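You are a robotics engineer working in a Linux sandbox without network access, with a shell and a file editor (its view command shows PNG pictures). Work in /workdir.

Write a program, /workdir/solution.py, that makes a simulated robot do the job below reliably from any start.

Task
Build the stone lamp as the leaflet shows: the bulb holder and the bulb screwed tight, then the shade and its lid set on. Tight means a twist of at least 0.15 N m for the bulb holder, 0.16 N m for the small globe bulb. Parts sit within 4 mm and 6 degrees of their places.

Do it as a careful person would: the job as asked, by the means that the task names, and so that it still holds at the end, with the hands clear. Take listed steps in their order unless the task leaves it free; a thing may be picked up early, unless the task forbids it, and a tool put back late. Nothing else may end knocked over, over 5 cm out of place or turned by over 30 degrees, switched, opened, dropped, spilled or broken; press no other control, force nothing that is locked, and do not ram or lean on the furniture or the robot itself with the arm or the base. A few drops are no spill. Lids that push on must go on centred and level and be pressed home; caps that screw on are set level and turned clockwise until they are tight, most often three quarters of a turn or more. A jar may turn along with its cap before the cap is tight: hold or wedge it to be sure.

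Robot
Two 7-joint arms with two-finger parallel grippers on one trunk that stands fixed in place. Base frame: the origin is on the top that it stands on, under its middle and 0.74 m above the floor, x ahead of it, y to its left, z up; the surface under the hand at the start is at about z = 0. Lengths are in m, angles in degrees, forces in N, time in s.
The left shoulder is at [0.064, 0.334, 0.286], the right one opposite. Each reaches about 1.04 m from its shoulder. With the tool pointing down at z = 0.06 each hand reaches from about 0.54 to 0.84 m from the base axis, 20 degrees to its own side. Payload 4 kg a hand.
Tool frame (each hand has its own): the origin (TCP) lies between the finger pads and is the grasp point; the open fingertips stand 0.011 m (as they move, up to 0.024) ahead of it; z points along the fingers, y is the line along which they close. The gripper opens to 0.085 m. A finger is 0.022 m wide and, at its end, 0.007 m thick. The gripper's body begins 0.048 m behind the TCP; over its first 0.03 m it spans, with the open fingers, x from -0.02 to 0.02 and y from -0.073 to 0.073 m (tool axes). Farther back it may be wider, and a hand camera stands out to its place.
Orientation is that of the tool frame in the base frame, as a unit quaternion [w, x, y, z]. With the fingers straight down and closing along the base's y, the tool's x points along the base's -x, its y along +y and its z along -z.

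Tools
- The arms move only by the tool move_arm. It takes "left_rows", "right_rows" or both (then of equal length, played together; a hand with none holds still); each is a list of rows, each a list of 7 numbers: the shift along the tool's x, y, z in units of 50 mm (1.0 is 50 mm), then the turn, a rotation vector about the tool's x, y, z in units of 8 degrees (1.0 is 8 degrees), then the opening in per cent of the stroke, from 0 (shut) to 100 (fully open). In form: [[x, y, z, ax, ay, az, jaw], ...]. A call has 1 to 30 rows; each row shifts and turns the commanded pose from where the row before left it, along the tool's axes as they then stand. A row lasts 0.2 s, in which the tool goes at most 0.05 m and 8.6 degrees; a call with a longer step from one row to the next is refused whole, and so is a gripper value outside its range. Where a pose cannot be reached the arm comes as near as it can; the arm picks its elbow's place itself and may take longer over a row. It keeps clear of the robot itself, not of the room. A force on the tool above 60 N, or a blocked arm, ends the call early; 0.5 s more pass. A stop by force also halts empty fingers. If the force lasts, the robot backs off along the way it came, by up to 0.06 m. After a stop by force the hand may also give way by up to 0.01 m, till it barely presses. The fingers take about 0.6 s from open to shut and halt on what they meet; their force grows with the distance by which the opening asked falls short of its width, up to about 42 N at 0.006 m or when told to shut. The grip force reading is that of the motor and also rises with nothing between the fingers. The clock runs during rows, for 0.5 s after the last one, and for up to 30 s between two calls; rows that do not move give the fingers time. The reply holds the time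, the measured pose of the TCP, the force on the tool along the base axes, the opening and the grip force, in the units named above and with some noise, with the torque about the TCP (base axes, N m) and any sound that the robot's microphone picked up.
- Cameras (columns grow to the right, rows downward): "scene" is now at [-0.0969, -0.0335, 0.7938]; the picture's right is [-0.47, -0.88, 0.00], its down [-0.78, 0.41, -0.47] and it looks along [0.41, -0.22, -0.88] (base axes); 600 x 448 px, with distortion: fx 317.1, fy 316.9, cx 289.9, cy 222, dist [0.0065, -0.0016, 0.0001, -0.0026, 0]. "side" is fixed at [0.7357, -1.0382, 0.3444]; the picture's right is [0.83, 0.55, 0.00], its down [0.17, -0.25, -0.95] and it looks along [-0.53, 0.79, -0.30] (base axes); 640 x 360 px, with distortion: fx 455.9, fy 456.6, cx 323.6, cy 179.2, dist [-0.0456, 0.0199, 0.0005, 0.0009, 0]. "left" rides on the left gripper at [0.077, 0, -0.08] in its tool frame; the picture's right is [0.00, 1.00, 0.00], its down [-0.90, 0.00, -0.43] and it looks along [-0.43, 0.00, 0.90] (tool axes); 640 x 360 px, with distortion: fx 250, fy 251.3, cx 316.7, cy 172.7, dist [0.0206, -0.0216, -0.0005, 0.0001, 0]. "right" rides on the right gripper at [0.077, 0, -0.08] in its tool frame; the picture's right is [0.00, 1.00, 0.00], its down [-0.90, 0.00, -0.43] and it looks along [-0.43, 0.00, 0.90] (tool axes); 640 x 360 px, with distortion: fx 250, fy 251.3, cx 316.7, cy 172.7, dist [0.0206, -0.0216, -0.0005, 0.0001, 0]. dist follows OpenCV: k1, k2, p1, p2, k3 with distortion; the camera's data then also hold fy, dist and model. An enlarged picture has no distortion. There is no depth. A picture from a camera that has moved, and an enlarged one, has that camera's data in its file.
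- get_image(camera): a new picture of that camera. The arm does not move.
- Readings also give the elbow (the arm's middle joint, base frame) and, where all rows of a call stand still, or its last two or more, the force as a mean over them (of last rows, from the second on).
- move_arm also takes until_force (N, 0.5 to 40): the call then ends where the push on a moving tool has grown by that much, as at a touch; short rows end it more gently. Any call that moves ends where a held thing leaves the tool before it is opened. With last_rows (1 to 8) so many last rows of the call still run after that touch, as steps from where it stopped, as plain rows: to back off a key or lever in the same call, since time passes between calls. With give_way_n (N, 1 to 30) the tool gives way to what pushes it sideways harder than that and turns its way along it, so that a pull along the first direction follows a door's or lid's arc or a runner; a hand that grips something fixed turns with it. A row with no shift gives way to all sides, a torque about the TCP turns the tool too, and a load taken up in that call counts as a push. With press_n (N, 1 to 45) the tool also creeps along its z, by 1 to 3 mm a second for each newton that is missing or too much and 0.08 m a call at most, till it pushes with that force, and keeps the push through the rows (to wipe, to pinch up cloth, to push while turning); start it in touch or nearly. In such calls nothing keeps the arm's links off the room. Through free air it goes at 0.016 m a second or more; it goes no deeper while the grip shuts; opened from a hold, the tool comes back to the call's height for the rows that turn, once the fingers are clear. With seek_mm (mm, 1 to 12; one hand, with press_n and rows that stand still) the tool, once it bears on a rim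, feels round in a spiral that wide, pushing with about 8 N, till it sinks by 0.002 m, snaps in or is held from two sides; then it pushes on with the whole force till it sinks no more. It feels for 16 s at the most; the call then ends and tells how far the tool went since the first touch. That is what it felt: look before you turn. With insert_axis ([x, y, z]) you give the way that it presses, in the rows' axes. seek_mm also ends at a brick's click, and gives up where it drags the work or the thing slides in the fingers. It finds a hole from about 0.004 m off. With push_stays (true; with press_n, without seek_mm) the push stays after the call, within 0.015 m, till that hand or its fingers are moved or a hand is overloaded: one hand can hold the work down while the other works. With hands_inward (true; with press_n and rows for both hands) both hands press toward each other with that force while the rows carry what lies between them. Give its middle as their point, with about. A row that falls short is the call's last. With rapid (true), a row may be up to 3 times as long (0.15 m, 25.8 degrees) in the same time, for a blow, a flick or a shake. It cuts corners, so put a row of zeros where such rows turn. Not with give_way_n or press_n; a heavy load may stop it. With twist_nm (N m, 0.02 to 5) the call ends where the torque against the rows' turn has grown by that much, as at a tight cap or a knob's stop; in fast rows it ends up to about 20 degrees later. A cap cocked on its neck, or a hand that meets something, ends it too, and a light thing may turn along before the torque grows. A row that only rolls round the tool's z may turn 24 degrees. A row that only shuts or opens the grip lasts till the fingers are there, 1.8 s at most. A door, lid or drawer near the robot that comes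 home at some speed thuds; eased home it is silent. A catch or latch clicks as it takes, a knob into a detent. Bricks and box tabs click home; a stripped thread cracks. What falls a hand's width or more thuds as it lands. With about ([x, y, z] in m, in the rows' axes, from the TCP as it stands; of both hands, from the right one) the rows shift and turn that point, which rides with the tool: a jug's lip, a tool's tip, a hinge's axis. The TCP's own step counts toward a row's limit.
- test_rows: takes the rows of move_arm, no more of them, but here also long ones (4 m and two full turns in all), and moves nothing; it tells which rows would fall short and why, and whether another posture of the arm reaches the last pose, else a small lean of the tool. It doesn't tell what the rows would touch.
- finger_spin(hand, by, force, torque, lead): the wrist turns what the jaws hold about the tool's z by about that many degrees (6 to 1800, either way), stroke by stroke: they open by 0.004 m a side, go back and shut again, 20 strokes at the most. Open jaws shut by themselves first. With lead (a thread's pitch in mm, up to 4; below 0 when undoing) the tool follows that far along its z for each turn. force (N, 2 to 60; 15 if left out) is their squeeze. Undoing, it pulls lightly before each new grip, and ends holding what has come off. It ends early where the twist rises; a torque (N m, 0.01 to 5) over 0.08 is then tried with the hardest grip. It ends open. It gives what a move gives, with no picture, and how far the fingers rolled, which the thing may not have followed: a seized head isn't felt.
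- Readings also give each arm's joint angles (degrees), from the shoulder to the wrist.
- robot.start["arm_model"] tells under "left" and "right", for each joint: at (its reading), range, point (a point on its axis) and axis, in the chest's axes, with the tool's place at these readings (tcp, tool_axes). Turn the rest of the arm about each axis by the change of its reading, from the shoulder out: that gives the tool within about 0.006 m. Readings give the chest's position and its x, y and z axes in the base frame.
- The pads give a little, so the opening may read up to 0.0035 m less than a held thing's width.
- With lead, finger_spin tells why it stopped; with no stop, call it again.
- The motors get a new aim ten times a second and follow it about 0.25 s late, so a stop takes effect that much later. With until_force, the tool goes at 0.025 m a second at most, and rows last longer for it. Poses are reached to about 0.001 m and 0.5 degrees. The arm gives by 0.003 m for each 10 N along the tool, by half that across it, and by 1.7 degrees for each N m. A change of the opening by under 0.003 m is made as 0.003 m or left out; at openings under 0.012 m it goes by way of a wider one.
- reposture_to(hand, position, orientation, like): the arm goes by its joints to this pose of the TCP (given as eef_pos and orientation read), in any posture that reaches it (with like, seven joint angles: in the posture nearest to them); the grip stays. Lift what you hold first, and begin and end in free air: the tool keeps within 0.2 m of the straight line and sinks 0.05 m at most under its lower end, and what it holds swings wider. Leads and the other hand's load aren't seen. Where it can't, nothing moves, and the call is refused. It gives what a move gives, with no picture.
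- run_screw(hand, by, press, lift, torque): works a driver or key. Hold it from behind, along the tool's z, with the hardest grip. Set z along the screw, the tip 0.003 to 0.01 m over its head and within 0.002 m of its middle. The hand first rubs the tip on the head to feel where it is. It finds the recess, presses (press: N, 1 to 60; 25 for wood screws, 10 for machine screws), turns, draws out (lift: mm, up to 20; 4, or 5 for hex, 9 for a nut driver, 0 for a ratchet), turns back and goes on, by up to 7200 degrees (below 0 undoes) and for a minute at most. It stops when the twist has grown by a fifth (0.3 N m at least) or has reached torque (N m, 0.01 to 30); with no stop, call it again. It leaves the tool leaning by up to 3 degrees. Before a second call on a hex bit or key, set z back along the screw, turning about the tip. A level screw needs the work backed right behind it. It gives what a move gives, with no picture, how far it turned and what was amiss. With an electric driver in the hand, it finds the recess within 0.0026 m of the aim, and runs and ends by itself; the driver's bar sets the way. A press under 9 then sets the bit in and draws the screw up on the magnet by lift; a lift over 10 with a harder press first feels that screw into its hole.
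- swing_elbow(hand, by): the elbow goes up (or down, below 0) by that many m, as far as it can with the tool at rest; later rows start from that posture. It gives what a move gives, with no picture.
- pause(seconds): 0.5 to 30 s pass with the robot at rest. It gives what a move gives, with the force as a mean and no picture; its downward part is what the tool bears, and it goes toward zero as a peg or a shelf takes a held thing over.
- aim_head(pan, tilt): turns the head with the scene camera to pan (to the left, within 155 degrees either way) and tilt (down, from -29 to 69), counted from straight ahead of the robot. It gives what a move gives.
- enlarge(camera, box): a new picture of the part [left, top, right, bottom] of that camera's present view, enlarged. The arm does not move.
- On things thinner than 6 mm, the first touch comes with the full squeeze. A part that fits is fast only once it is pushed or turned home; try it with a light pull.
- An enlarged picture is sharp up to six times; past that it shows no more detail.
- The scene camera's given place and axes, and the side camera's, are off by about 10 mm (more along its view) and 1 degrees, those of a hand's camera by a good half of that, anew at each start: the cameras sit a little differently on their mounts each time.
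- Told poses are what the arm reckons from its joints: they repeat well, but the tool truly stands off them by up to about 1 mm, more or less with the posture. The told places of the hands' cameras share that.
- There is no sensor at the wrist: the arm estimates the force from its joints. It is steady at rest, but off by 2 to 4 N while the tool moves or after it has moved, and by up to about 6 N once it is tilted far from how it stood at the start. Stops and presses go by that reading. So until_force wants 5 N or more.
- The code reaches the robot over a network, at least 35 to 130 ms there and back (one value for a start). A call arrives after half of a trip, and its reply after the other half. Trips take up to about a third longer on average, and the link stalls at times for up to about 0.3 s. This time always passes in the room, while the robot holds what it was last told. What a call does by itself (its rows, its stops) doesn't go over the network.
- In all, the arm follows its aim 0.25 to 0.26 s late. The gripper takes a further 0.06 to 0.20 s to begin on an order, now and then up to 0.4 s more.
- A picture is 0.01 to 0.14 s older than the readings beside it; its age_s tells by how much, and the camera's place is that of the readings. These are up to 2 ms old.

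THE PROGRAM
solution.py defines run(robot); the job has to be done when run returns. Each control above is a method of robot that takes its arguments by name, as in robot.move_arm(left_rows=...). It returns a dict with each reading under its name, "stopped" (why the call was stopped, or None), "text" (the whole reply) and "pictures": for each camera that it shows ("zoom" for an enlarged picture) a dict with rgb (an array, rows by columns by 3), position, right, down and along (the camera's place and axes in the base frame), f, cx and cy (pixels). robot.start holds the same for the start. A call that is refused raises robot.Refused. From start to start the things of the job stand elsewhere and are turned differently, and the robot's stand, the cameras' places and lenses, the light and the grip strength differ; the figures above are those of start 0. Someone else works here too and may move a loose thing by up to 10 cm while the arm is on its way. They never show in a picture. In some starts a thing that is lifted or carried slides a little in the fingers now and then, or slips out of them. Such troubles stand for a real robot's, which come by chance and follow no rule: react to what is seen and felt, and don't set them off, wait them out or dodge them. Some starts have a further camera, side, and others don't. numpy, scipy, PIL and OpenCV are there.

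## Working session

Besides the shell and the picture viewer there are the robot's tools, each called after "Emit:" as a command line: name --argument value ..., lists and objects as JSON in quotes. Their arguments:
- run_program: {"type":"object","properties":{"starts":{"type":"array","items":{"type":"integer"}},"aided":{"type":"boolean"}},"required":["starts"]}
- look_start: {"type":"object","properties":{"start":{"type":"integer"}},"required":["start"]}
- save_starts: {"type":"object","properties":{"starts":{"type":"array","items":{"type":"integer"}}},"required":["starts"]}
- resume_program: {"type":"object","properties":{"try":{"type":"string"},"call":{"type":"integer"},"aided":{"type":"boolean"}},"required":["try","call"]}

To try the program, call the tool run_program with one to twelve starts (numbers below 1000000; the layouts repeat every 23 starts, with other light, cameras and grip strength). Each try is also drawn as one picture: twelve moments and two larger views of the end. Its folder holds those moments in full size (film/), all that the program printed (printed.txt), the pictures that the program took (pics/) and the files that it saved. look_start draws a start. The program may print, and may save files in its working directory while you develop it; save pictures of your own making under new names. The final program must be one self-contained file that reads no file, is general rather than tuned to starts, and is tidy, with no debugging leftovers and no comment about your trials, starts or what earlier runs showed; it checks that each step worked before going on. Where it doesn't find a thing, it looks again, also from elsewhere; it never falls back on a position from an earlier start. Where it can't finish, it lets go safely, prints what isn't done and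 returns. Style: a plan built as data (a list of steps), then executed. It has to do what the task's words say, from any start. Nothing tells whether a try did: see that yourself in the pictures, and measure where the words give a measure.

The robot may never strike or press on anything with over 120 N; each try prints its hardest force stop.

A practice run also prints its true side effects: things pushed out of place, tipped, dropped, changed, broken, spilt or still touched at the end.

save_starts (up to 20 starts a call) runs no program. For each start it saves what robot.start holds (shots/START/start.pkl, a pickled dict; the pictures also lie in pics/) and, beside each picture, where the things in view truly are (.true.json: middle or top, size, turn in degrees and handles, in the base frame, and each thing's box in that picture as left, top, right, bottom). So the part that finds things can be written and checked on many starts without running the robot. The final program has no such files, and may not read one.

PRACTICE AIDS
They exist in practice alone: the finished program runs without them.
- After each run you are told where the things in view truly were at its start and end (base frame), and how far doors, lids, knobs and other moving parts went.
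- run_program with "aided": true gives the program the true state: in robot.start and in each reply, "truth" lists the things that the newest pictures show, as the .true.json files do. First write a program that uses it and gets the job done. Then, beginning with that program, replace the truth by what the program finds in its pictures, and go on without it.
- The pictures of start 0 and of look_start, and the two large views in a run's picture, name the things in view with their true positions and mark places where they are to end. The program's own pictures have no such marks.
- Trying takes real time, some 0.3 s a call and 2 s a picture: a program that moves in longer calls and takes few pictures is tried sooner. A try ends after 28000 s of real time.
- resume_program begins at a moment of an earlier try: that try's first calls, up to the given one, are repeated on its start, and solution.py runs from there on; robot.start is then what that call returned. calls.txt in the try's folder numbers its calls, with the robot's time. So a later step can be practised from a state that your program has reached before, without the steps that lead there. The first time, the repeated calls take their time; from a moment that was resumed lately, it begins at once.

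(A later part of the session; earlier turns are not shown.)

```bash
cd /workdir && cat src/j_plan.py
```

```text
# ----------------------------------------------------------------------------- choosing a grip

LEANS = (0, 15, -15, 32, -32, 45, -45, 60, -60, 75, -75, 90, -90)
ROLLS = range(0, 360, 15)
HOVER = 0.06


@dataclass(frozen=True)
class Put:
    """Brings a part down on the lamp. Its underside meets the lamp at the height entry and rests
    at seat, both counted from the lamp's underside. It is best held with this lean between the
    pads. A ring may slide the last bit by itself."""
    kind: str
    entry: float
    seat: float
    lean: float = 0.0
    ring: bool = False

    def __str__(self):
        return f"put the {self.kind} on"


@dataclass(frozen=True)
class Screw:
    """Turns the topmost part, of this pitch, till it is tight with its underside at seat."""
    kind: str
    pitch: float
    seat: float

    def __str__(self):
        return f"screw the {self.kind} tight"


@dataclass
class Pick:
    """A way to take a part or, given a slide, to draw it that far under the fingertips."""
    arm: Arm
    part: Part
    tool: Pose
    held: Pose
    opening: float
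    cost: float
    space: float = 0.0
    slide: np.ndarray = None

    @property
    def hover(self):
        return self.tool.shifted(-HOVER * self.tool.axis)

    @property
    def at_hand(self):
        return self.arm.is_at(self.hover, 0.04, 35)

    @property
    def effort(self):
        return 0.0005 * self.arm.pose.gap(self.tool)[1] + 0.15 * (not self.at_hand)


def tool_pose(place, roll, held):
    """Where the tool is when the part that it holds like this is at the place."""
    return place @ Pose(np.zeros(3), rot_z(roll)) @ held.inverse()


def hand_balls(*openings):
    return np.vstack([BODY] + [finger_balls(round(min(opening, STROKE), 4)) for opening in openings])


@lru_cache(maxsize=None)
def grips(kind, lean):
    """Where the part's origin may lie in the tool frame when its axis leans so between the
    pads, and a cost that is low for a long and central line of contact; cheapest first."""
    shape, R = SHAPES[kind], downward(0, lean).T
    radius, low, high = shape.band
    tip = fingertip(2 * radius)
    middles = np.array([(x, 0, tip + z) for x in np.arange(-8, 9) * 0.0015 for z in np.arange(-0.026, 0.01, 0.001)])
    line = middles[:, None] + np.linspace(-0.5, 0.5, 30)[:, None] * (high - low) * R[:, 2]
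    on_pad = np.all([(np.abs(shifted[..., 0]) < 0.0095) & (np.abs(shifted[..., 2] - tip + 0.017) < 0.017)
                     for shifted in (line - 0.002 * R[:, 0], line + 0.002 * R[:, 0])], axis=0)
    length = on_pad.mean(axis=1) * (high - low)
    aside = np.abs((line[..., 0] * on_pad).sum(axis=1)) / np.maximum(on_pad.sum(axis=1), 1)
    costs = 0.003 / np.maximum(length, 1e-6) + 30 * aside + 3 * np.abs(middles[:, 2] - tip + 0.008)
    origins, balls = middles - R[:, 2] * (low + high) / 2, hand_balls(2 * radius + 0.006)
    balls = balls[balls[:, 2] > -0.1]
    usable = [k for k in np.argsort(costs) if length[k] > 0.002
              and (shape.distance((balls[:, :3] - origins[k]) @ R) - balls[:, 3]).min() > 0.002]
    return origins[usable], costs[usable]


def release_height(room, step, held):
    """How low the hand can bring a part that it holds like this before it meets the lamp."""
    width = 2 * SHAPES[step.kind].band[0]
    balls = hand_balls(width, width + 0.01)
    points = held.inward(balls[:, :3]) + room.lamp.p
    near = np.hypot(*(points - room.lamp.p)[:, :2].T) < FOOT.radius + balls[:, 3]
    heights = np.arange(step.seat, room.lamp_top() - room.lamp.p[2] + 0.004, 0.002)
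    gaps = room.thing_distance(points[near] + heights[:, None, None] * UP, room.lamp_pieces(), 0.06) - balls[near, 3]
    blocked = np.flatnonzero(gaps.min(axis=1) < 0.0005)
    return heights[blocked[-1]] + 0.002 if len(blocked) else step.seat


def lookout(room, step, roll, held):
    """The pose short of the lamp from which the camera shows both the lamp's top and the part."""
    back = rot_z(roll) @ [-SHAPES[step.kind].radius - 0.02, 0, 0]
    return tool_pose(Pose(np.append(room.lamp.p[:2], room.lamp_top() + 0.022) + back), roll, held)


def strain(arm, poses):
    """A cost for working near the joints' limits, at full stretch or far across the trunk;
    infinite beyond the limits."""
    slack, (swing, _, _, bend, *_) = min(arm.slack(pose) for pose in poses), arm.solve(poses[0])
    cost = 0.02 * max(0, 15 - slack) + 0.01 * max(0, 55 - bend) + 0.004 * max(0, -arm.side * swing - 60)
    return np.inf if slack < 1.5 else cost


def plan_entry(arm, step, held, near=None):
    """The cost, roll and release height for bringing the part on; the cost is infinite if it can't be."""
    room, shape = arm.room, SHAPES[step.kind]
    release = release_height(room, step, held)
    thread_hidden = step.kind == "bulb" and held.axis[0] > 0.15
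    if thread_hidden or release > (step.entry - shape.height - 0.002 if step.ring else step.seat):
        return np.inf, 0, release
    options = []
    for roll in ROLLS:
        poses = [lookout(room, step, roll, held)]
        poses += [tool_pose(room.on_lamp(z), roll, held) for z in np.linspace(room.lamp_top(), release, 3)]
        swing = 0 if near is None else abs(arm.solve(poses[0])[6] - near)
        options.append((strain(arm, poses) + 0.0007 * swing, roll, poses))
    balls, loose = hand_balls(2 * shape.radius + 0.01)[::2], room.things()[len(room.lamp_pieces()):]
    for cost, roll, poses in sorted(options, key=lambda option: option[0]):
        if cost == np.inf or np.min(arm.gaps(poses, balls, loose, parked=True)) > 0.012:
            return cost + 15 * (release - step.seat), roll, release
    return np.inf, 0, release


def rough_picks(arms, part, step, shunned):
    """For each way to face the part, the best grip that keeps the fingertips off the ground."""
    shape, room = part.shape, arms[0].room
    width = 2 * shape.band[0]
    tips = np.vstack([middle + half * np.array(list(product((-1, 0, 1), (-1, 1), (1,))))
                      for opening in (width, width + 0.012) for middle, half in zip(*finger_boxes(opening))
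                      if middle[2] + half[2] > 0])
    places = [part.pose, shape.flipped(part.pose)] if shape.flips else [part.pose]
    for place, lean, roll in product(places, LEANS, ROLLS):
        R = place.R @ downward(roll, lean)
        slant = angle_between(R[:, 2], -UP)
        origins, costs = grips(part.kind, lean) if slant < 63 else ((), ())
        if not len(origins):
            continue
        spots = place.p + (tips - origins[:, None]) @ R.T
        free = np.flatnonzero(room.ground_distance(spots).min(axis=1) > 0.0012)
        if not len(free):
            continue
        held = Pose(origins[free[0]], downward(0, lean).T)
        tool = tool_pose(place, roll, held)
        cost = costs[free[0]] + 0.012 * abs(lean - step.lean) + 0.015 * max(0, slant - 33)
        for arm in arms:
            pick = Pick(arm, part, tool, held, width, cost)
            pick.cost += strain(arm, [tool, pick.hover, tool.raised(HOVER)]) + pick.effort
            pick.cost += sum(1.0 for old in shunned if old.arm is arm and old.tool.gap(tool)[0] < 0.03
                             and old.tool.gap(tool)[1] < 25)
            if pick.cost < np.inf:
                yield pick


def plan_slide(arms, part):
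    """A way to draw a hemmed-in ring into the open; None if there is none."""
    room, options = arms[0].room, []
    others, side = room.things(but=part), 1 if part.shape.lowest(part.pose) < BOARD_TOP / 2 else -1

    def space(slide):
        spot = (part.middle + slide)[None]
        ledge = side * room.board_edge(spot[0])[0] + 0.01
        return min(room.thing_distance(spot, others)[0], room.fixture_distance(spot)[0], ledge, 0.06)

    slides = [far * direction(heading, 90) for far, heading in product((0.03, 0.055), ROLLS)]
    slides = [slide for slide in slides if space(slide) > space(0) + 0.006
              and min(space(share * slide) for share in (0.25, 0.5, 0.75)) > min(space(0), part.shape.radius + 0.012) - 0.002]
    top = np.append(part.middle[:2], part.pose.outward(part.shape.skin)[:, 2].max())
    for slide, arm, heading, lean in product(sorted(slides, key=space)[-3:], arms, ROLLS, (0, 25, -25)):
        R = downward(heading, lean)
        pick = Pick(arm, part, Pose(top - R @ [-0.011 * np.sign(lean), 0, fingertip(0)], R), None, 0.0, 0.0, slide=slide)
        poses = [pick.tool, pick.hover, pick.tool.shifted(slide / 2), pick.tool.shifted(slide)]
        if strain(arm, poses) < np.inf:
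            ground, rest = arm.gaps(poses, hand_balls(0.0)[::2], others, parked=True)
            pick.cost = 2.5 + strain(arm, poses) + pick.effort + 0.004 * abs(lean)
            pick.cost -= 10 * space(slide) + 60 * min(rest.min(), 0.012)
            if ground.min() > 0.001 and rest.min() > 0:
                options.append(pick)
    return min(options, key=lambda pick: pick.cost, default=None)


def plan_pick(arms, part, step, shunned):
    """The best way to take the part, with a view to bringing it on; None if there is none.
    A ring with too little space round it, and more is wanted after each miss, is slid out first."""
    best, entries, room = None, {}, arms[0].room
    for pick in sorted(rough_picks(arms, part, step, shunned), key=lambda pick: pick.cost):
        if best is not None and pick.cost >= best.cost:
            break
        poses = [pick.tool.toward(pick.hover, share) for share in (0, 0.08, 0.16, 0.25, 0.45, 1)]
        poses, width = poses + [pick.tool.raised(0.01), pick.tool.raised(0.025)], pick.opening
        for spare, extra in ((0.014, 0), (0.008, 0.2)):
            ground, rest = pick.arm.gaps(poses, hand_balls(width, width + spare), room.things(but=part), parked=True)
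            if ground.min() > 0.0005 and rest.min() > 0.0015:
                break
        else:
            continue
        key = pick.arm.name, *np.round([*pick.held.p / 0.002, pick.held.axis[0] * 50])
        if key not in entries:
            entries[key] = min(plan_entry(pick.arm, step, pick.held)[0], 4)
        pick.opening, pick.space = width + spare, rest.min()
        pick.cost += extra + 40 * max(0, 0.012 - rest.min()) + entries[key]
        if best is None or pick.cost < best.cost:
            best = pick
    hemmed_in = best is None or best.space < 0.004 + 0.003 * len(shunned)
    return (plan_slide(arms, part) if step.ring and hemmed_in else None) or best


def plan_rests(arm):
    """Tool poses that set the held part down in the open, as near as can be to how it rests."""
    room, held = arm.room, arm.held
    lean = np.degrees(np.arctan2(held.pose.axis[0], -held.pose.axis[2]))
    stable = (75, -75) if held.kind == "bulb" else (0,)
    slants = sorted(range(-45, 46, 5), key=lambda slant: min(abs(slant - lean - tilt) for tilt in stable))
    spots = room.board.outward(flat_grid(*(np.arange(0.04 - half, half - 0.035, 0.02) for half in BOARD_HALF), BOARD_TOP))
    spots = spots.reshape(-1, 3)
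    space = np.minimum(room.thing_distance(spots, room.things()), room.ground_distance(spots + 0.02 * UP) * 10 - 0.1)
    worth = np.minimum(space, held.shape.size / 2 + 0.04) - 0.05 * np.abs(spots[:, 1])
    balls = hand_balls(arm.opening, arm.opening + 0.01)
    for slant, spot, heading in product(slants[:7:2], spots[np.argsort(-worth)[:12]], range(0, 360, 30)):
        tool = Pose(np.zeros(3), downward(heading, slant))
        place = tool @ held.pose
        tool = tool.shifted(spot - [*held.shape.middle(place)[:2], held.shape.lowest(place)])
        tool = tool.raised(max(0.0, BOARD_TOP + 0.001 - tool.outward(finger_balls(0.03)[:, :3])[:, 2].min()))
        if strain(arm, [tool, tool.raised(HOVER)]) < np.inf:
            ground, rest = arm.gaps([tool], balls, room.things())
            if ground.min() > -0.002 and rest.min() > 0.008:
                yield tool
```

```bash
cd /workdir && sed -n 1,260p src/k_job.py
```

```text
# ----------------------------------------------------------------------------- the job

STACK = ("green stone", "spacer", "red stone", "spacer", "blue stone", "spacer", "yellow stone", "spacer",
         "purple stone", "spacer", "white stone")
STACK_SEATS = 0.0295 + np.cumsum([0] + [0.009 if kind == "spacer" else 0.013 for kind in STACK[:-1]])
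PLAN = [Put(kind, ROD.height, float(seat), lean=32, ring=True) for kind, seat in zip(STACK, STACK_SEATS)] + [
    Put("holder", entry=ROD.height, seat=0.156),
    Screw("holder", pitch=0.001, seat=0.1523),
    Put("bulb", entry=0.1885, seat=0.1805, lean=-45),
    Screw("bulb", pitch=0.0023, seat=0.172),
    Put("shade", entry=0.163, seat=0.155),
    Put("lid", entry=0.2333, seat=0.2303),
]
ATTEMPTS = 7
SEATED, ASKEW, ABSENT = "seated", "askew", "not on the lamp"
PLAIN_LAMP, FAINT_LAMP = 0.24, 0.12
TOUCH, PULL, HOLD_DOWN = 7.0, 8.0, 15.0
TIGHT_TWIST, SPIN_TWIST, STOP_TWIST = 0.18, 0.25, 0.36


class Builder:
    def __init__(self, robot):
        self.robot, self.room, readings = robot, Room(), dict(robot.start)
        self.room.to_build = [step.kind for step in PLAN if isinstance(step, Put)]
        self.arms = [Arm(robot, readings, self.room, name) for name in ("left", "right")]
        self.arms[0].other, self.arms[1].other = self.arms[::-1]
        self.busy = self.arms[0]

    def use(self, arm):
        """Clears the way for this arm."""
        arm.other.park()
        if arm.is_twisted():
            arm.straighten()
        self.busy = arm
        return arm

    # getting to know the table

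    def spread(self, x, y, apart, height):
        """Puts both hands side by side, high over the table."""
        goals = {arm: Pose(np.array([x, y + arm.side * apart, height]), downward(0)) for arm in self.arms}
        for arm in sorted(self.arms, key=lambda arm: -arm.other.pose.gap(goals[arm])[0]):
            arm.travel(goals[arm])

    def find_workplace(self):
        room = self.room
        for arm in self.arms:
            arm.follow(arm.pose.raised(max(0, 0.4 - arm.pose.p[2])))
        for place in ((0.42, 0, 0.25, 0.45), (0.36, 0, 0.2, 0.5), (0.48, 0, 0.3, 0.42)):
            self.spread(*place)
            views = [arm.view() for arm in self.arms]
            try:
                room.board = find_board(views)
                for arm, view in zip(self.arms, views):
                    arm.grey = view.grey = board_grey(view, room.board)
                room.lamp = find_lamp(views, room.board)
            except Trouble as trouble:
                print(f"Looking again: {trouble}.")
                continue
            room.leaflet = None
            align_fixtures(room, views, (0.012, 0.008, 0.005))
            room.leaflet = find_leaflet(views, room.board)
            return
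        raise Trouble("the board with the lamp base is not to be found")

    def survey(self):
        room = self.room
        self.find_workplace()
        for arm in self.arms:
            if not calibrate(self.use(arm)):
                print(f"Looking again: the {arm.name} camera's views of the lamp do not agree.")
                arm.mount = Pose(np.zeros(3))
                self.find_workplace()
                if not calibrate(self.use(arm)):
                    raise Trouble(f"the {arm.name} camera's views of the lamp do not agree")
        self.spread(room.board.p[0] + 0.09, room.board.p[1], 0.22, 0.38)
        align_fixtures(room, [arm.view() for arm in self.arms], (0.02, 0.012, 0.008, 0.005, 0.003))
        for arm in self.arms:
            scan(arm)

    def search(self, kind, count=1):
        """Looks over the table, from one place after another, till so many parts of this kind are
        known; tells whether they are."""
        room = self.room
        spots = [(0, -0.25), (0, 0.25), (0, 0), (-0.15, -0.45), (-0.15, 0.45), (0.15, -0.5), (0.15, 0.5), (-0.2, 0)]
        spots.sort(key=lambda spot: np.linalg.norm(room.board.outward(np.append(spot, 0)) - self.busy.pose.p))
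        for heading, spot in product((0, 120, 240), spots):
            if len(room.loose(kind)) >= count:
                break
            target = room.board.outward(np.append(spot, 0))
            for arm in sorted(self.arms, key=lambda arm: np.linalg.norm(arm.shoulder - target)):
                poses = sorted(viewpoints(arm, target, 0.38, 10), key=lambda pose: -pose.R[:, 0] @ direction(heading, 90))
                if poses and go_to_any(self.use(arm), poses):
                    scan(arm)
                    break
        return len(room.loose(kind)) >= count

    # taking a part

    def choose(self, step, shunned):
        """The pick to go for: of like parts, the one with the most space round it is tried first."""
        room, picks = self.room, []
        if not self.search(step.kind):
            raise Lost(f"the {step.kind} is nowhere to be seen")
        for part in sorted(room.loose(step.kind), key=lambda part: -room.thing_distance(part.middle[None], room.things(but=part))[0]):
            picks += filter(None, [plan_pick(self.arms, part, step, shunned)])
            if picks and picks[-1].cost < 3:
                break
        if not picks:
            room.parts = [part for part in room.parts if part.kind != step.kind]
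            raise Trouble(f"no hand can get at the {step.kind}")
        return min(picks, key=lambda pick: pick.cost)

    def aim(self, step, shunned):
        """Hovers over a part, looks at it from there, and returns a pick that starts from there."""
        room, pick = self.room, self.choose(step, shunned)
        for _ in range(6):
            arm = self.use(pick.arm)
            shunned.append(pick)
            arm.jaws = pick.opening
            arm.travel(pick.hover)
            shunned.pop()
            align_fixtures(room, [scan(arm)], (0.005, 0.003), turning=False)
            part = examine(arm, step.kind, pick.part.middle) if pick.part in room.parts else None
            if pick.part in room.parts and part is None:
                room.parts.remove(pick.part)
                scan(arm)
            pick = plan_pick([arm], part, step, shunned) if part and part.kind == step.kind else None
            if pick is None or pick.cost > 3:
                pick = self.choose(step, shunned)
            if pick.part is part and pick.arm is arm and pick.at_hand:
                return pick
        raise Trouble(f"the {step.kind} is not where it was seen")

    def close_on(self, arm, kind, held):
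        arm.set_jaws(0)
        if not -0.0045 < arm.opening - 2 * SHAPES[kind].band[0] < 0.002:
            raise Trouble(f"the jaws closed to {1000 * arm.opening:.0f} mm, which is not the {kind}'s width")
        arm.held = Part(kind, held)

    def fetch(self, step, shunned):
        pick = self.aim(step, shunned)
        arm = pick.arm
        shunned.append(pick)
        arm.jaws = pick.opening
        near = pick.tool.toward(pick.hover, 0.6)
        arm.follow(near, step=0.02)
        arm.settle(near)
        self.room.parts.remove(pick.part)
        if pick.slide is not None:
            arm.follow(pick.tool.raised(-0.005), step=0.004, until_force=TOUCH)
            arm.follow(arm.pose.shifted(pick.slide), step=0.004, press_n=TOUCH)
            self.rise(arm)
            raise Trouble(f"the {step.kind} was hemmed in and had to be slid out first")
        if arm.follow(pick.tool, step=0.005, until_force=TOUCH) and not arm.is_at(pick.tool, 0.001):
            raise Trouble(f"the fingers met something on the way to the {step.kind}")
        arm.settle(pick.tool)
        self.close_on(arm, step.kind, pick.held)
        arm.follow(arm.pose.raised(HOVER), step=0.02)
        shunned.pop()
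        return arm

    # bringing it on

    def check_grip(self, arm, second_look):
        """Measures how the part now sits between the fingers; tells whether it was plain to see.
        At a second look faint edges will do if they lie where they were expected."""
        held, tool = arm.held, arm.pose
        view = arm.close_up(held.shape.middle(tool @ held.pose), held.shape.size / 2 + 0.008)
        place = fit_in_hand(held.shape, tool @ held.pose, view)
        far, swing = place.gap(tool @ held.pose)
        enough = (0.13 if held.kind == "bulb" else 0.2) * (0.55 if second_look and far < 0.0025 and swing < 8 else 1)
        plain = agreement(held.shape, place, view) > enough
        if plain:
            held.pose = tool.inverse() @ place
        return plain

    def sight_lamp(self, arm):
        """Corrects the lamp's place from here and tells how well it fits. A view from the side
        tells too little of how far away it is, and leaves that as it was."""
        room, before, trials = self.room, self.room.lamp, []
        in_hand = [(arm.held.shape, arm.pose @ arm.held.pose)] if arm.held else []
        top = np.append(room.lamp.p[:2], room.lamp_top() - 0.015)
        shape, pose = room.lamp_pieces()[-1]
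        above = pose.p[2] + shape.height - 0.03 if room.built else 0.001
        view = arm.close_up(top, 0.04)
        for coarse in ((), (0.008, 0.005)):
            score = align_lamp(room, [view], coarse + (0.003, 0.002, 0.0012, 0.001), in_hand, above)
            trials.append((score - 0.02 * len(coarse), room.lamp.p - before.p))
            room.lamp = before
        score, shift = max(trials, key=lambda trial: trial[0])
        away = unit((top - view.camera.p) * [1, 1, 0])
        if score > FAINT_LAMP:
            room.lamp = before.shifted(shift - away * (shift @ away) * ramp(angle_between(view.camera.p - top, UP), 50, 65))
        return score

    def relocate_lamp(self, arm):
        """Looks down on the lamp; if it is not where it was, finds it anew from higher up."""
        room = self.room

        def look_down(distance, swing):
            poses = viewpoints(arm, np.append(room.lamp.p[:2], room.lamp_top()), distance, -10)
            wrist = arm.joints()[6] + swing
            go_to_any(arm, sorted(poses, key=lambda pose: abs(arm.solve(pose)[6] - wrist)))

        for enough, swing in ((PLAIN_LAMP, 0), (PLAIN_LAMP, 70), (FAINT_LAMP, -140)):
            look_down(0.22, swing)
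            if self.sight_lamp(arm) > enough:
                return
            look_down(0.32, 0)
            views = [arm.view()]
            room.lamp = find_lamp(views, room.board)
            align_lamp(room, views, (0.012, 0.008, 0.005, 0.003))
        raise Trouble("the lamp is not to be made out")

    def line_up(self, arm, step):
        """Brings the held part beside the lamp's top and measures both; returns roll and release height."""
        room, enough, swing = self.room, PLAIN_LAMP, 0
        if arm.held.pose.axis[0] < -0.35:
            self.relocate_lamp(arm)
        for _ in range(6):
            planned = arm.held.pose
            cost, roll, release = plan_entry(arm, step, planned, near=arm.joints()[6] + swing)
            if cost == np.inf:
                raise Trouble(f"the {arm.name} hand cannot bring the {step.kind} on as it holds it")
            arm.travel(lookout(room, step, roll, planned))
            swing = 0 if self.check_grip(arm, second_look=swing != 0) else np.copysign(100, -arm.joints()[6])
            if swing:
                continue
            if self.sight_lamp(arm) < enough:
                self.relocate_lamp(arm)
                enough = FAINT_LAMP
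            elif planned.gap(arm.held.pose)[0] < 0.003 and planned.gap(arm.held.pose)[1] < 5:
                return roll, release
        raise Trouble(f"the {step.kind} in the fingers and the lamp are not plain to see")

    def holds_fast(self, arm, unloaded):
        """Pulls the held part up a little; tells whether the lamp hangs on to it, and if so gives way again."""
        start = arm.pose
        arm.follow(start.raised(0.011), step=0.003)
        fast = unloaded - arm.read("contact_force")[2] > PULL
        if fast:
            arm.follow(start.raised(0.001), step=0.003)
        return fast

    def lower(self, arm, step, roll, release):
        """Lowers the held part, feeling its way where it bears early; tells whether the lamp has it,
        by how deep it went or else by a light pull."""
        room, held = self.room, arm.held

        def height():
            return (arm.pose @ held.pose).p[2] - room.lamp.p[2]

        def centred():
            return np.linalg.norm(((arm.pose @ held.pose).p - room.lamp.p)[:2]) < 0.0075

        def lower_to(z):
            return arm.follow(arm.pose.raised(z - height()), step=0.004, until_force=TOUCH)

        def feel_in():
```

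```bash
cd /workdir && sed -n 261,520p src/k_job.py
```

```text
            arm.play([np.zeros(6)] * 10, press_n=8, seek_mm=4, insert_axis=(arm.pose.R.T @ -UP).tolist())

        unloaded = arm.read("contact_force")[2]
        above = tool_pose(room.on_lamp(room.lamp_top() - room.lamp.p[2] + 0.006), roll, held.pose)
        arm.follow(above.raised(0.016), above, step=0.02)
        arm.settle(above)
        if step.ring:
            for _ in range(3):
                if not centred() or not lower_to(release + 0.001) or height() < max(release + 0.006, step.entry - 0.03):
                    break
                feel_in()
            return centred() and height() < step.entry - 0.012 or self.holds_fast(arm, unloaded)
        lower_to(step.seat - 0.006)
        for short in (0.0012, 0.0025, 0.0025):
            if centred() and height() > step.seat + short:
                feel_in()
        return centred() and -0.005 < height() - step.seat < 0.004 or self.holds_fast(arm, unloaded)

    def bring_on(self, arm, step):
        for _ in range(3):
            if self.lower(arm, step, *self.line_up(arm, step)):
                arm.follow(arm.pose.raised(0 if step.ring else 0.001))
                self.room.build(step.kind, step.seat)
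                self.let_go(arm)
                return
            self.rise(arm)
            self.relocate_lamp(arm)
        raise Trouble(f"the {step.kind} does not go on")

    def let_go(self, arm):
        """Opens the fingers a little and lifts them clear of the lamp or the table."""
        arm.held = None
        arm.set_jaws(max(arm.opening, 0.01) + 0.011)
        self.rise(arm)

    def rise(self, arm):
        points = arm.pose.outward(arm.balls()[:, :3])
        by_lamp = np.hypot(*(points - self.room.lamp.p)[:, :2].T).min() < 0.035
        top = self.room.lamp_top() + 0.04 if by_lamp else 0.1
        arm.follow(arm.pose.raised(max(0.02, top - points[:, 2].min())), step=0.02)

    def free_hand(self, arm):
        """After a mishap: sets down what the hand still holds, and takes it up into free air."""
        for tool in islice(plan_rests(arm), 4) if arm.held else ():
            with suppress(Trouble):
                self.rise(arm)
                arm.travel(tool.raised(HOVER))
                break
        with suppress(Trouble):
            if arm.held is not None:
                depth = arm.held.shape.lowest(arm.pose @ arm.held.pose) + 0.005
                arm.follow(arm.pose.raised(-depth), step=0.005, until_force=TOUCH)
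                self.room.note(Part(arm.held.kind, arm.pose @ arm.held.pose))
        self.let_go(arm)

    def inspect(self):
        """Looks at the lamp from the side and tells whether its last part is seated, askew or absent."""
        arm, (*below, (shape, place)) = self.busy, self.room.lamp_pieces()
        verdict, ring = ABSENT, self.room.built[-1][0] in STACK
        target, hidden = shape.middle(place), hidden_by(below)
        for lean, swing in ((-20, 0), (-30, 50)) if ring else ((-50, 0), (-40, 50), (-20, -50)):
            poses = [pose for distance in (0.21, 0.27) for pose in viewpoints(arm, target, distance, lean)]
            wrist = arm.joints()[6] + swing
            if not go_to_any(arm, sorted(poses, key=lambda pose: abs(arm.solve(pose)[6] - wrist) // 20)):
                continue
            view = arm.close_up(target, shape.size / 2 + 0.012)
            starts = [(place, FINE), (place, COARSE[1:] + FINE)] + [(place.raised(0.007), COARSE + FINE)] * (not ring)
            pose = max((fit(shape, start, view, reaches, hidden=hidden) for start, reaches in starts),
                       key=lambda pose: merit(shape, pose, view, hidden))
            if merit(shape, pose, view, hidden) > 0.13:
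                off = np.linalg.norm(np.cross(shape.middle(pose) - target, unit(target - view.camera.p)))
                if off < 0.0033 and (ring or pose.tilt < 4.5):
                    return SEATED
                verdict = ASKEW
        return verdict

    def gone_astray(self):
        """Looks for the lamp's last part on the table; if it is there, it counts as loose again."""
        room, kind = self.room, self.room.built[-1][0]
        room.to_build.insert(0, kind)
        if self.search(kind, room.to_build.count(kind)):
            room.built.pop()
            return True
        room.to_build.remove(kind)
        return False

    def lift_off(self, step):
        """Takes a part that seems askew off the lamp again and returns the arm that has it;
        returns None if its thread has caught after all."""
        room = self.room
        arm = self.grip_from_above(step.kind, 0.024, 0.004)
        unloaded = arm.read("contact_force")[2]
        self.close_on(arm, step.kind, Pose(arm.pose.inward(room.on_lamp(step.seat + 0.004).p), downward(0).T))
        if self.holds_fast(arm, unloaded):
            self.let_go(arm)
            return None
        room.to_build.insert(0, room.built.pop()[0])
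        self.rise(arm)
        return arm

    def put(self, step):
        room, shunned, below = self.room, [], len(self.room.built)
        for _ in range(ATTEMPTS):
            taken = felt_on = False
            try:
                arm = self.lift_off(step) if len(room.built) > below else self.fetch(step, shunned)
                if arm is None:
                    return
                taken = True
                self.bring_on(arm, step)
                felt_on = True
            except Lost:
                raise
            except Trouble as trouble:
                print(f"Trying again to {step}: {trouble}.")
                self.free_hand(self.busy)
                scan(self.busy)
                if taken and len(room.built) == below and room.missing(step.kind) > 0:
                    room.build(step.kind, step.seat)
            if len(room.built) == below:
                continue
            verdict = self.inspect()
            if verdict is ABSENT or verdict is ASKEW and step.ring:
                if not self.gone_astray():
                    if felt_on or verdict is ASKEW:
                        return
                    raise Lost(f"the {step.kind} is nowhere to be seen")
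            if verdict is SEATED:
                return
            print(f"Trying again to {step}: it is {verdict}.")
        raise Trouble("it did not work in several attempts")

    # screwing

    def grip_from_above(self, kind, spare=0.014, higher=0.0):
        """Takes the lamp's topmost part with the tool on its axis and the wrist at mid-travel."""
        room, shape = self.room, SHAPES[kind]
        height = room.built[-1][1] + higher + shape.band[1] - 0.002 + fingertip(2 * shape.band[0])
        options = []
        for arm, heading in product(self.arms, ROLLS):
            tool = Pose(room.on_lamp(height).p, downward(heading))
            cost = strain(arm, [tool, tool.raised(HOVER)]) + 0.002 * abs(arm.solve(tool)[6]) + 0.1 * (arm is not self.busy)
            options.append((cost, arm, tool))
        cost, arm, tool = min(options, key=lambda option: option[0])
        if cost == np.inf:
            raise Trouble(f"no hand gets straight over the {kind}")
        self.use(arm).jaws = min(2 * shape.band[0] + spare, STROKE)
        for enough in (PLAIN_LAMP, FAINT_LAMP):
            arm.travel(Pose(room.on_lamp(height + HOVER).p, tool.R))
            if self.sight_lamp(arm) > enough:
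                break
            self.relocate_lamp(arm)
        arm.travel(Pose(room.on_lamp(height + HOVER).p, tool.R))
        tool = Pose(room.on_lamp(height).p, tool.R)
        arm.settle(tool.raised(0.035))
        if arm.follow(tool, step=0.005, until_force=TOUCH) and not arm.is_at(tool, 0.002):
            raise Trouble(f"the fingers met something on the way to the {kind}")
        arm.settle(tool)
        return arm

    def stroke(self, arm, **options):
        """Turns clockwise by a few small steps; returns the mean twist after them."""
        twists = []
        for _ in range(6):
            arm.play([[0, 0, 0, 0, 0, 0.3]], **options)
            twists.append(arm.read("torque")[2])
        return float(np.mean(twists[1:]))

    def pinch_up(self, arm, kind):
        """Turns on in short strokes, pressing the lamp down so that it does not turn along, till
        the part meets its stop and the fingers slip on it; tells whether it is tight."""
        start, width, twists = arm.pose, 2 * SHAPES[kind].band[0], []
        arm.jaws = width + 0.01
        idle = np.mean([self.stroke(arm) for _ in range(4)])
        for _ in range(16):
            for pose in (Pose(start.p, arm.pose.R), start, start):
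                arm.follow(pose)
            arm.set_jaws(0)
            if abs(arm.opening - width) > 0.005:
                raise Trouble(f"the {kind} is not between the fingers")
            arm.play([np.zeros(6)] * 4, press_n=HOLD_DOWN, push_stays=True)
            slipping = np.clip(0.011 * arm.read("gripper_force"), SPIN_TWIST, STOP_TWIST)
            twists.append(self.stroke(arm, press_n=HOLD_DOWN, push_stays=True) - idle)
            arm.set_jaws(width + 0.01)
            if len(twists) >= 3 and min(twists[-3:]) >= slipping:
                return True
        return np.mean(twists[-6:]) >= TIGHT_TWIST

    def turn_home(self, step):
        """Spins the topmost part down and pinches it up; tells whether it ended tight."""
        arm, tight = self.grip_from_above(step.kind), False
        for _ in range(5):
            reply = arm.call("finger_spin", hand=arm.name, by=720, force=20, torque=SPIN_TWIST, lead=1000 * step.pitch)
            tight = bool(reply["stopped"]) and self.pinch_up(arm, step.kind)
            if tight:
                break
        arm.jaws = arm.opening
        self.rise(arm)
        return tight

    def screw(self, step):
        room, put = self.room, PLAN[PLAN.index(step) - 1]
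        for _ in range(4):
            try:
                tight = self.turn_home(step)
            except Trouble as trouble:
                print(f"Trying again to {step}: {trouble}.")
                self.free_hand(self.busy)
                tight = False
            room.built[-1] = step.kind, step.seat if tight else put.seat
            self.relocate_lamp(self.busy)
            verdict = self.inspect()
            if tight and verdict is SEATED:
                return
            print(f"Trying again to {step}: it is not {'down on its seat' if tight else 'tight'}.")
            room.built[-1] = put.kind, put.seat
            if verdict is ABSENT and self.gone_astray():
                self.put(put)
        raise Trouble("it did not work in several attempts")

    def withdraw(self):
        """Leaves both hands empty and away from the lamp."""
        for arm in sorted(self.arms, key=lambda arm: arm is not self.busy):
            try:
                if arm.held is not None:
                    self.free_hand(arm)
                if self.room.lamp is not None:
                    arm.park()
            except (Trouble, self.robot.Refused) as trouble:
                print(f"The {arm.name} hand stays where it is: {trouble}.")


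def run(robot):
    builder = Builder(robot)
    actions = {Put: builder.put, Screw: builder.screw}
    remaining = list(PLAN)
    try:
        builder.survey()
        while remaining:
            actions[type(remaining[0])](remaining[0])
            print(f"Done: {remaining.pop(0)}.")
    except (Trouble, robot.Refused) as trouble:
        print(f"Stopped: {trouble}. Not done: {'; '.join(map(str, remaining))}.")
    finally:
        builder.withdraw()
```

```bash
cd /workdir; cat tmp/build.sh; cat tmp/dev.py | head -80
```

```text
#!/bin/bash
cd /workdir; cat src/[a-z]_*.py "$@" > solution.py; python -m py_compile solution.py
import pickle, time, sys, traceback
LOG=[]; TRUTH={}; TAG=['']; DBG=open('dbg.txt','w')
def dbg(*a): print(*a,file=DBG,flush=True)
def _picture(self, box=(0,0,640,360)):
    r=self.robot.enlarge(camera=self.name, box=[float(v) for v in box]); p=r['pictures']['zoom']
    f=sys._getframe(); names=[]
    while f: names.append(f.f_code.co_name); f=f.f_back
    rm=self.room
    LOG.append(dict(tag=TAG[0],by=[n for n in names[1:9] if n not in('view','close_up','w') and n[0]!='<'][:3],cam=self.name,box=box,pic={k:v for k,v in p.items() if k!='rgb'},truth=r.get('truth'),
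        st={k:v for k,v in self.readings.items() if k.startswith(('left','right','t','chest')) and k not in('text','truth')},grey=self.grey,mount=(self.mount.p,self.mount.R),shape=p['rgb'].shape,
        room=_room(rm),held=self.held and (self.held.kind,_p(self.held.pose))))
    return p
Arm.picture=_picture
def _p(x): return None if x is None else (x.p,x.R)
def _room(r): return dict(board=_p(r.board),leaflet=_p(r.leaflet),lamp=_p(r.lamp),built=list(r.built),to_build=list(r.to_build),parts=[(p.kind,_p(p.pose),p.score) for p in r.parts])
def dump(b,name='state.pkl'):
    pickle.dump(dict(**_room(b.room),arms={a.name:dict(mount=_p(a.mount),grey=a.grey) for a in b.arms},readings={k:v for k,v in b.arms[0].readings.items() if k not in('pictures','truth')}),open(name,'wb'))
    pickle.dump(LOG,open('log.pkl','wb'))
def _wrap(owner,name,after):
    old=globals()[name] if owner is None else getattr(owner,name)
    def w(*a,**k):
        pre=after(None,a,k,None,True)
        r=old(*a,**k); after(r,a,k,pre,False); return r
    if owner is None: globals()[name]=w
    else: setattr(owner,name,w)
def mm(v): return np.round(np.asarray(v)*1e3,1).tolist()
def _lean(h): return round(float(np.degrees(np.arctan2(h.axis[0],-h.axis[2]))),1)
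NC=[0]
def _call(r,a,k,pre,first):
    if first: NC[0]+=1; return
    if r.get('stopped') or r.get('heard'): dbg('   !',a[0].name,a[1],[x for x in k if 'rows' not in x],r['t'],str(r.get('stopped'))[:70],r.get('heard') or '',mm(a[0].pose.p),r.get('fingers rolled') or '')
_wrap(Arm,'call',_call)
def _survey(r,a,k,pre,first):
    if not first: b=a[0]; dump(b,'survey.pkl'); dbg('survey',len(LOG),'missing',[k for k in SHAPES if b.room.missing(k)],' '.join(f"{p.kind[:3]}{p.score*100:.0f}" for p in b.room.parts))
_wrap(Builder,'survey',_survey)
def _end(r,a,k,pre,first):
    dump(a[0])
    if not first: _print('cpu',round(time.process_time()),'t',a[0].arms[0].readings['t'],'pics',len(LOG),'calls',NC[0],'built',len(a[0].room.built))
_wrap(Builder,'withdraw',_end)
def _aim(r,a,k,pre,first):
    if first: TAG[0]=f'{len(a[0].room.built)} {a[1].kind}'; return
    if r.slide is not None: dbg(TAG[0],r.arm.name,'SLIDE',mm(r.slide),'pic',len(LOG)-1,'at',mm(r.part.middle),'slant',round(180-r.tool.tilt)); return
    dbg(TAG[0],r.arm.name,'pic',len(LOG)-1,'at',mm(r.part.middle),'tilt',round(r.part.pose.tilt),'score',round(r.part.score,2),'lean',_lean(r.held),'slant',round(180-r.tool.tilt),'cost',round(r.cost,2),'space',mm(r.space),'slack',round(r.arm.slack(r.tool)),terr(r.part.kind,r.part.middle,3,r.part.pose))
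_wrap(Builder,'aim',_aim)
def _grip(r,a,k,pre,first):
    arm=a[1]
    if first: return arm.held.pose
    h=arm.held.pose; dbg('   grip pic',len(LOG)-1,'' if r else 'UNCLEAR','open',mm(arm.opening),'moved',mm(h.p-pre.p),'lean',_lean(h),terr(arm.held.kind,arm.held.shape.middle(arm.pose@h),3,arm.pose@h))
_wrap(Builder,'check_grip',_grip)
def _lg(r,a,k,pre,first):
    arm=a[1]
    if first and arm.held is not None: dbg('   release z',mm((arm.pose@arm.held.pose).p[2]-arm.room.lamp.p[2]),'F',arm.read('contact_force').round(1))
_wrap(Builder,'let_go',_lg)
def _insp(r,a,k,pre,first):
    if not first: dbg('   inspect pic',len(LOG)-1,r,INSP); INSP.clear()
INSP=[]
_wrap(Builder,'inspect',_insp)
def _merit(r,a,k,pre,first):
    if not first and sys._getframe(2).f_code.co_name=='inspect':
        L=sys._getframe(2).f_locals; d=a[0].middle(a[1])-L['target']; ray=unit(L['target']-a[2].camera.p)
        INSP.append(f"m{r:.2f} off{1e3*np.linalg.norm(np.cross(d,ray)):.1f} dz{1e3*(d-ray*(d@ray))[2]:.1f} tilt{a[1].tilt:.1f}")
_wrap(None,'merit',_merit)
def _tw(r,a,k,pre,first):
    if not first: DBG.write(f' {r:.2f}')
_wrap(Builder,'stroke',_tw)
def _sl(r,a,k,pre,first):
    if first: return a[0].room.lamp.p
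    dbg('   lamp pic',len(LOG)-1,'moved',mm((a[0].room.lamp.p-pre)[:2]),'score',round(r,2),terr('base',a[0].room.lamp.p,2))
_wrap(Builder,'sight_lamp',_sl)
def _lw(r,a,k,pre,first):
    if not first and not r: dbg('   NOT CAUGHT',mm((a[1].pose@a[1].held.pose).p-a[0].room.lamp.p))
_wrap(Builder,'lower',_lw)
def terr(kind,p,n=3,pose=None):
    T=LOG[-1]['truth']; T=T['things'] if isinstance(T,dict) else T
    key={'lid':'lid','shade':'lamp shade','bulb':'globe','base':'lamp base'}.get(kind,kind)
    T=[x for x in T or [] if key in x['name']]
    if not T: return ''
    x=min(T,key=lambda x:np.linalg.norm(np.array(x['centre'])-p))
    return f"err {mm((p-x['centre'])[:n])}"+('' if pose is None else f" tilt {pose.tilt:.0f}/{x.get('tilt')}")
_print=print
```

```bash
cd /workdir && ls runs | tail -40; ls start0 start0/pics; cat tmp/dry.py
```

```text
030_start0
031_start0
032_start16
032_start17
032_start3
032_start6
032_start7
032_start8
033_start17
034_start12
034_start15
034_start17
034_start19
034_start22
034_start5
034_start7
034_start9
035_start12
036_start30
036_start33
036_start34
036_start35
036_start36
036_start37
036_start41
036_start43
036_start44
036_start45
037_start46
037_start47
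037_start48
037_start49
037_start50
037_start51
037_start52
037_start54
037_start55
037_start60
037_start62
037_start68
start0:
pics

start0/pics:
000_left.json
000_left.png
000_right.json
000_right.png
000_scene.json
000_scene.png
000_side.json
000_side.png
# kinematic dry run on the saved layouts: dry.py seed starts...
exec(open('tmp/t1.py').read())
import json,glob,pickle,builtins,multiprocessing as mp
np.set_printoptions(suppress=True,linewidth=200)
class Fake:
    class Refused(Exception): pass
    def __init__(s,start): s.start=start; s.b=None; s.rows=0; s.low=1
    def put(s,arm,P):
        q=arm.solve(P); old=(arm.signs*arm.read('joint angles'))[6]; q[6]+=360*np.round((old-q[6])/360)
        return {arm.name+'_eef_pos':P.p,arm.name+'_orientation':np.roll(Rotation.from_matrix(P.R).as_quat(),1),arm.name+'_joint angles':q*arm.signs}
    def move_arm(s,left_rows=None,right_rows=None,**o):
        arm=s.b.arms[0 if left_rows else 1]; P=arm.pose; r={}
        for row in left_rows or right_rows:
            N=P@Pose(np.array(row[:3])*.05,turn(np.radians(np.array(row[3:6])*8))); s.rows+=1
            if arm.slack(N)<-9: s.notes.append(f'limit{arm.slack(N):.0f}'); break
            P=N; arm.readings.update(s.put(arm,P))
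        return {'stopped':None,arm.name+'_opening':max(row[6]*.00085,s.width)}
    def reposture_to(s,hand,position,orientation,like=None):
        arm=s.b.arms[hand=='right']; arm.readings[hand+'_joint angles']=np.zeros(7); return s.put(arm,Pose(np.array(position),downward(0)))
def layout(n,seed):
    seen={}
    for f in sorted(glob.glob(f'shots/{n}/pics/*.true.json')):
        for t in json.load(open(f))['things']: seen[(t['name'],tuple(t['centre']))]=t
    return list(seen.values()),pickle.load(open(f'shots/{n}/start.pkl','rb'))
def one(a):
    n,seed=a; rng=np.random.default_rng(seed*100+n); T,start=layout(n,seed); robot=Fake(start); b=robot.b=Builder(robot); room=b.room; robot.notes=out=[]; robot.width=0
    lf=[t for t in T if 'leaflet' in t['name']]; base=[t for t in T if 'base' in t['name']]
    G=np.array([t['centre'] for t in T if kind(t['name']) in SHAPES]); 
    lx,ly,_=lf[0]['centre'] if lf else (.53,.1,0); bx=.38 if lx>.58 else .28
    flat=[(np.array(t['centre']),t['foot_top_z'][0]>.006) for t in T if kind(t['name']) in SHAPES and t['tilt'] in(0,180)]
    def cons(bx,by): return sum((np.abs(c[:2]-[bx,by])<BOARD_HALF).all()==on for c,on in flat)-.1*abs(by-np.mean([G[:,1].max(),G[:,1].min()]))-5*(np.hypot(*(G[:,:2]-[bx-.035,by+.035]).T).min()<.07)
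    bx,by=max(product([bx] if lf else (.28,.38),[-.25,-.15,-.05,0,.05,.15,.25]),key=lambda a:cons(*a))
    if not lf: lx,ly=bx+.25,by+.23
    room.board=Pose(np.array([bx,by,0])); room.lamp=Pose(np.array([bx-.035,by+.035,.012])); room.leaflet=Pose(np.array([lx-.095,ly,0]))
    for t in T:
        k=kind(t['name'])
        if k not in SHAPES: continue
        c=np.array(t['centre']); sh=SHAPES[k]; tilt=t['tilt'] if t['tilt']<=90 or not sh.flips else 180-t['tilt']
        if seed>=100 and k in('shade','holder','lid'):
            tilt=sh.lying[0]
            for _ in range(300):
                c=room.board.outward(np.append(rng.uniform(-1,1,2)*(BOARD_HALF-.04),.03)); P=Pose(c,upright_on(direction(rng.uniform(0,360),tilt))); P=P.shifted(c-sh.middle(P)); P=P.raised(.012-sh.lowest(P))
                if room.thing_distance(P.outward(sh.skin),room.things()).min()>.02: break
            room.parts.append(Part(k,P,.5)); continue
        if seed>=100 and k in STACK: continue
        for _ in range(200):
            ax=direction(room.board_edge(c)[1] if tilt<60 else rng.uniform(0,360),tilt); P=Pose(c-ax*sh.height/2,upright_on(ax))
            if tilt<60 or room.ground_distance(P.outward(sh.skin)).min()>-.002: break
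        P=P.raised(max(0,-room.ground_distance(P.outward(sh.skin)).min())); room.parts.append(Part(k,P,.5))
    g=globals(); LAST=[]
    def _scan(arm):
        for p in room.parts:
            if p.score==0:
                t=p.pose.tilt; out.append(f'[{t:.0f}]'); t=min([0]*(p.kind!='bulb')+list(p.shape.lying)+[180]*p.shape.flips,key=lambda s:abs(s-t)*(1.3 if s==0 else 1)); c=p.middle
                P=Pose(c,upright_on(direction(np.degrees(np.arctan2(*p.pose.axis[1::-1])),t%180))); P=P.shifted(c-p.shape.middle(P)); p.pose=P.raised(.012-p.shape.lowest(P)); p.score=.5
        if LAST and LAST[0].slide is not None and LAST[0].part not in room.parts: p=LAST.pop(); room.parts.append(Part(p.part.kind,p.part.pose.shifted(p.slide),.5))
    g.setdefault('OAIM',Builder.aim)
    def aim(s,*a): LAST[:]=[OAIM(s,*a)]; return LAST[0]
    Builder.aim=aim; g['scan']=_scan; g['align_fixtures']=lambda *a,**k:None
    g['examine']=lambda arm,kind,point:min(room.loose(kind),key=lambda p:np.linalg.norm(p.middle-point))
    g['print']=lambda m:out.append(m.replace('Trying again to put the ','')[:75])
    Builder.check_grip=lambda s,arm,**k:True; Builder.sight_lamp=lambda s,arm:.5; Arm.close_up=lambda *a:None; Builder.search=lambda s,k,count=1:len(room.loose(k))>=count
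    def close_on(s,arm,kind,held): robot.width=2*SHAPES[kind].band[0]; arm.set_jaws(0); arm.held=Part(kind,held); out.append(f"{kind[:2]}{arm.name[0].upper()}{np.degrees(np.arctan2(held.axis[0],-held.axis[2])):.0f}")
    Builder.close_on=close_on
    def lower(s,arm,step,roll,release): arm.follow(tool_pose(room.on_lamp(room.lamp_top()),roll,arm.held.pose),tool_pose(room.on_lamp(release),roll,arm.held.pose)); return True
    Builder.lower=lower
    def inspect(s):
        arm=s.busy; shape,place=room.lamp_pieces()[-1]; lean=-20 if room.built[-1][0] in STACK else -50
        poses=[p for d in (.21,.27) for p in viewpoints(arm,shape.middle(place),d,lean)]; w=arm.joints()[6]
        if not go_to_any(arm,sorted(poses,key=lambda p:abs(arm.solve(p)[6]-w)//20)): out.append('NOVIEW')
        return SEATED
    Builder.inspect=inspect
    Builder.turn_home=lambda s,step:s.rise(s.grip_from_above(step.kind)) or True
    old=Arm.detour
    def detour(s,*a):
        t=time.time(); r=old(s,*a); out.append(f"<{len(r) if r else 'FAIL'},{time.time()-t:.0f}s>"); return r
    Arm.detour=detour; t0=time.time()
    b.spread(bx+.09,by,.22,.38)
    for st in PLAN:
        try:
            if isinstance(st,Put) and not room.loose(st.kind): room.build(st.kind,st.seat); continue
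            (b.put if isinstance(st,Put) else b.screw)(st)
        except Trouble as e: out.append(f'STOP {st}: {e}'); break
    b.withdraw(); Arm.detour=old
    if QUIET: out=[o for k,o in enumerate(out) if len(o)>7 or o[0]=='<' or 'NOV' in o or 'lim' in o or k+1<len(out) and len(out[k+1])>7]
    return f'{n} b{bx},{by} {time.time()-t0:.0f}s r{robot.rows} '+' '.join(out)
QUIET=sys.argv[1][-1]=='q'
if __name__=='__main__':
    with mp.Pool(2) as P:
        for o in P.imap(one,[(int(n),int(sys.argv[1].strip('q'))) for n in (sys.argv[2:] or range(23))]): builtins.print(o[:700],flush=True)
```

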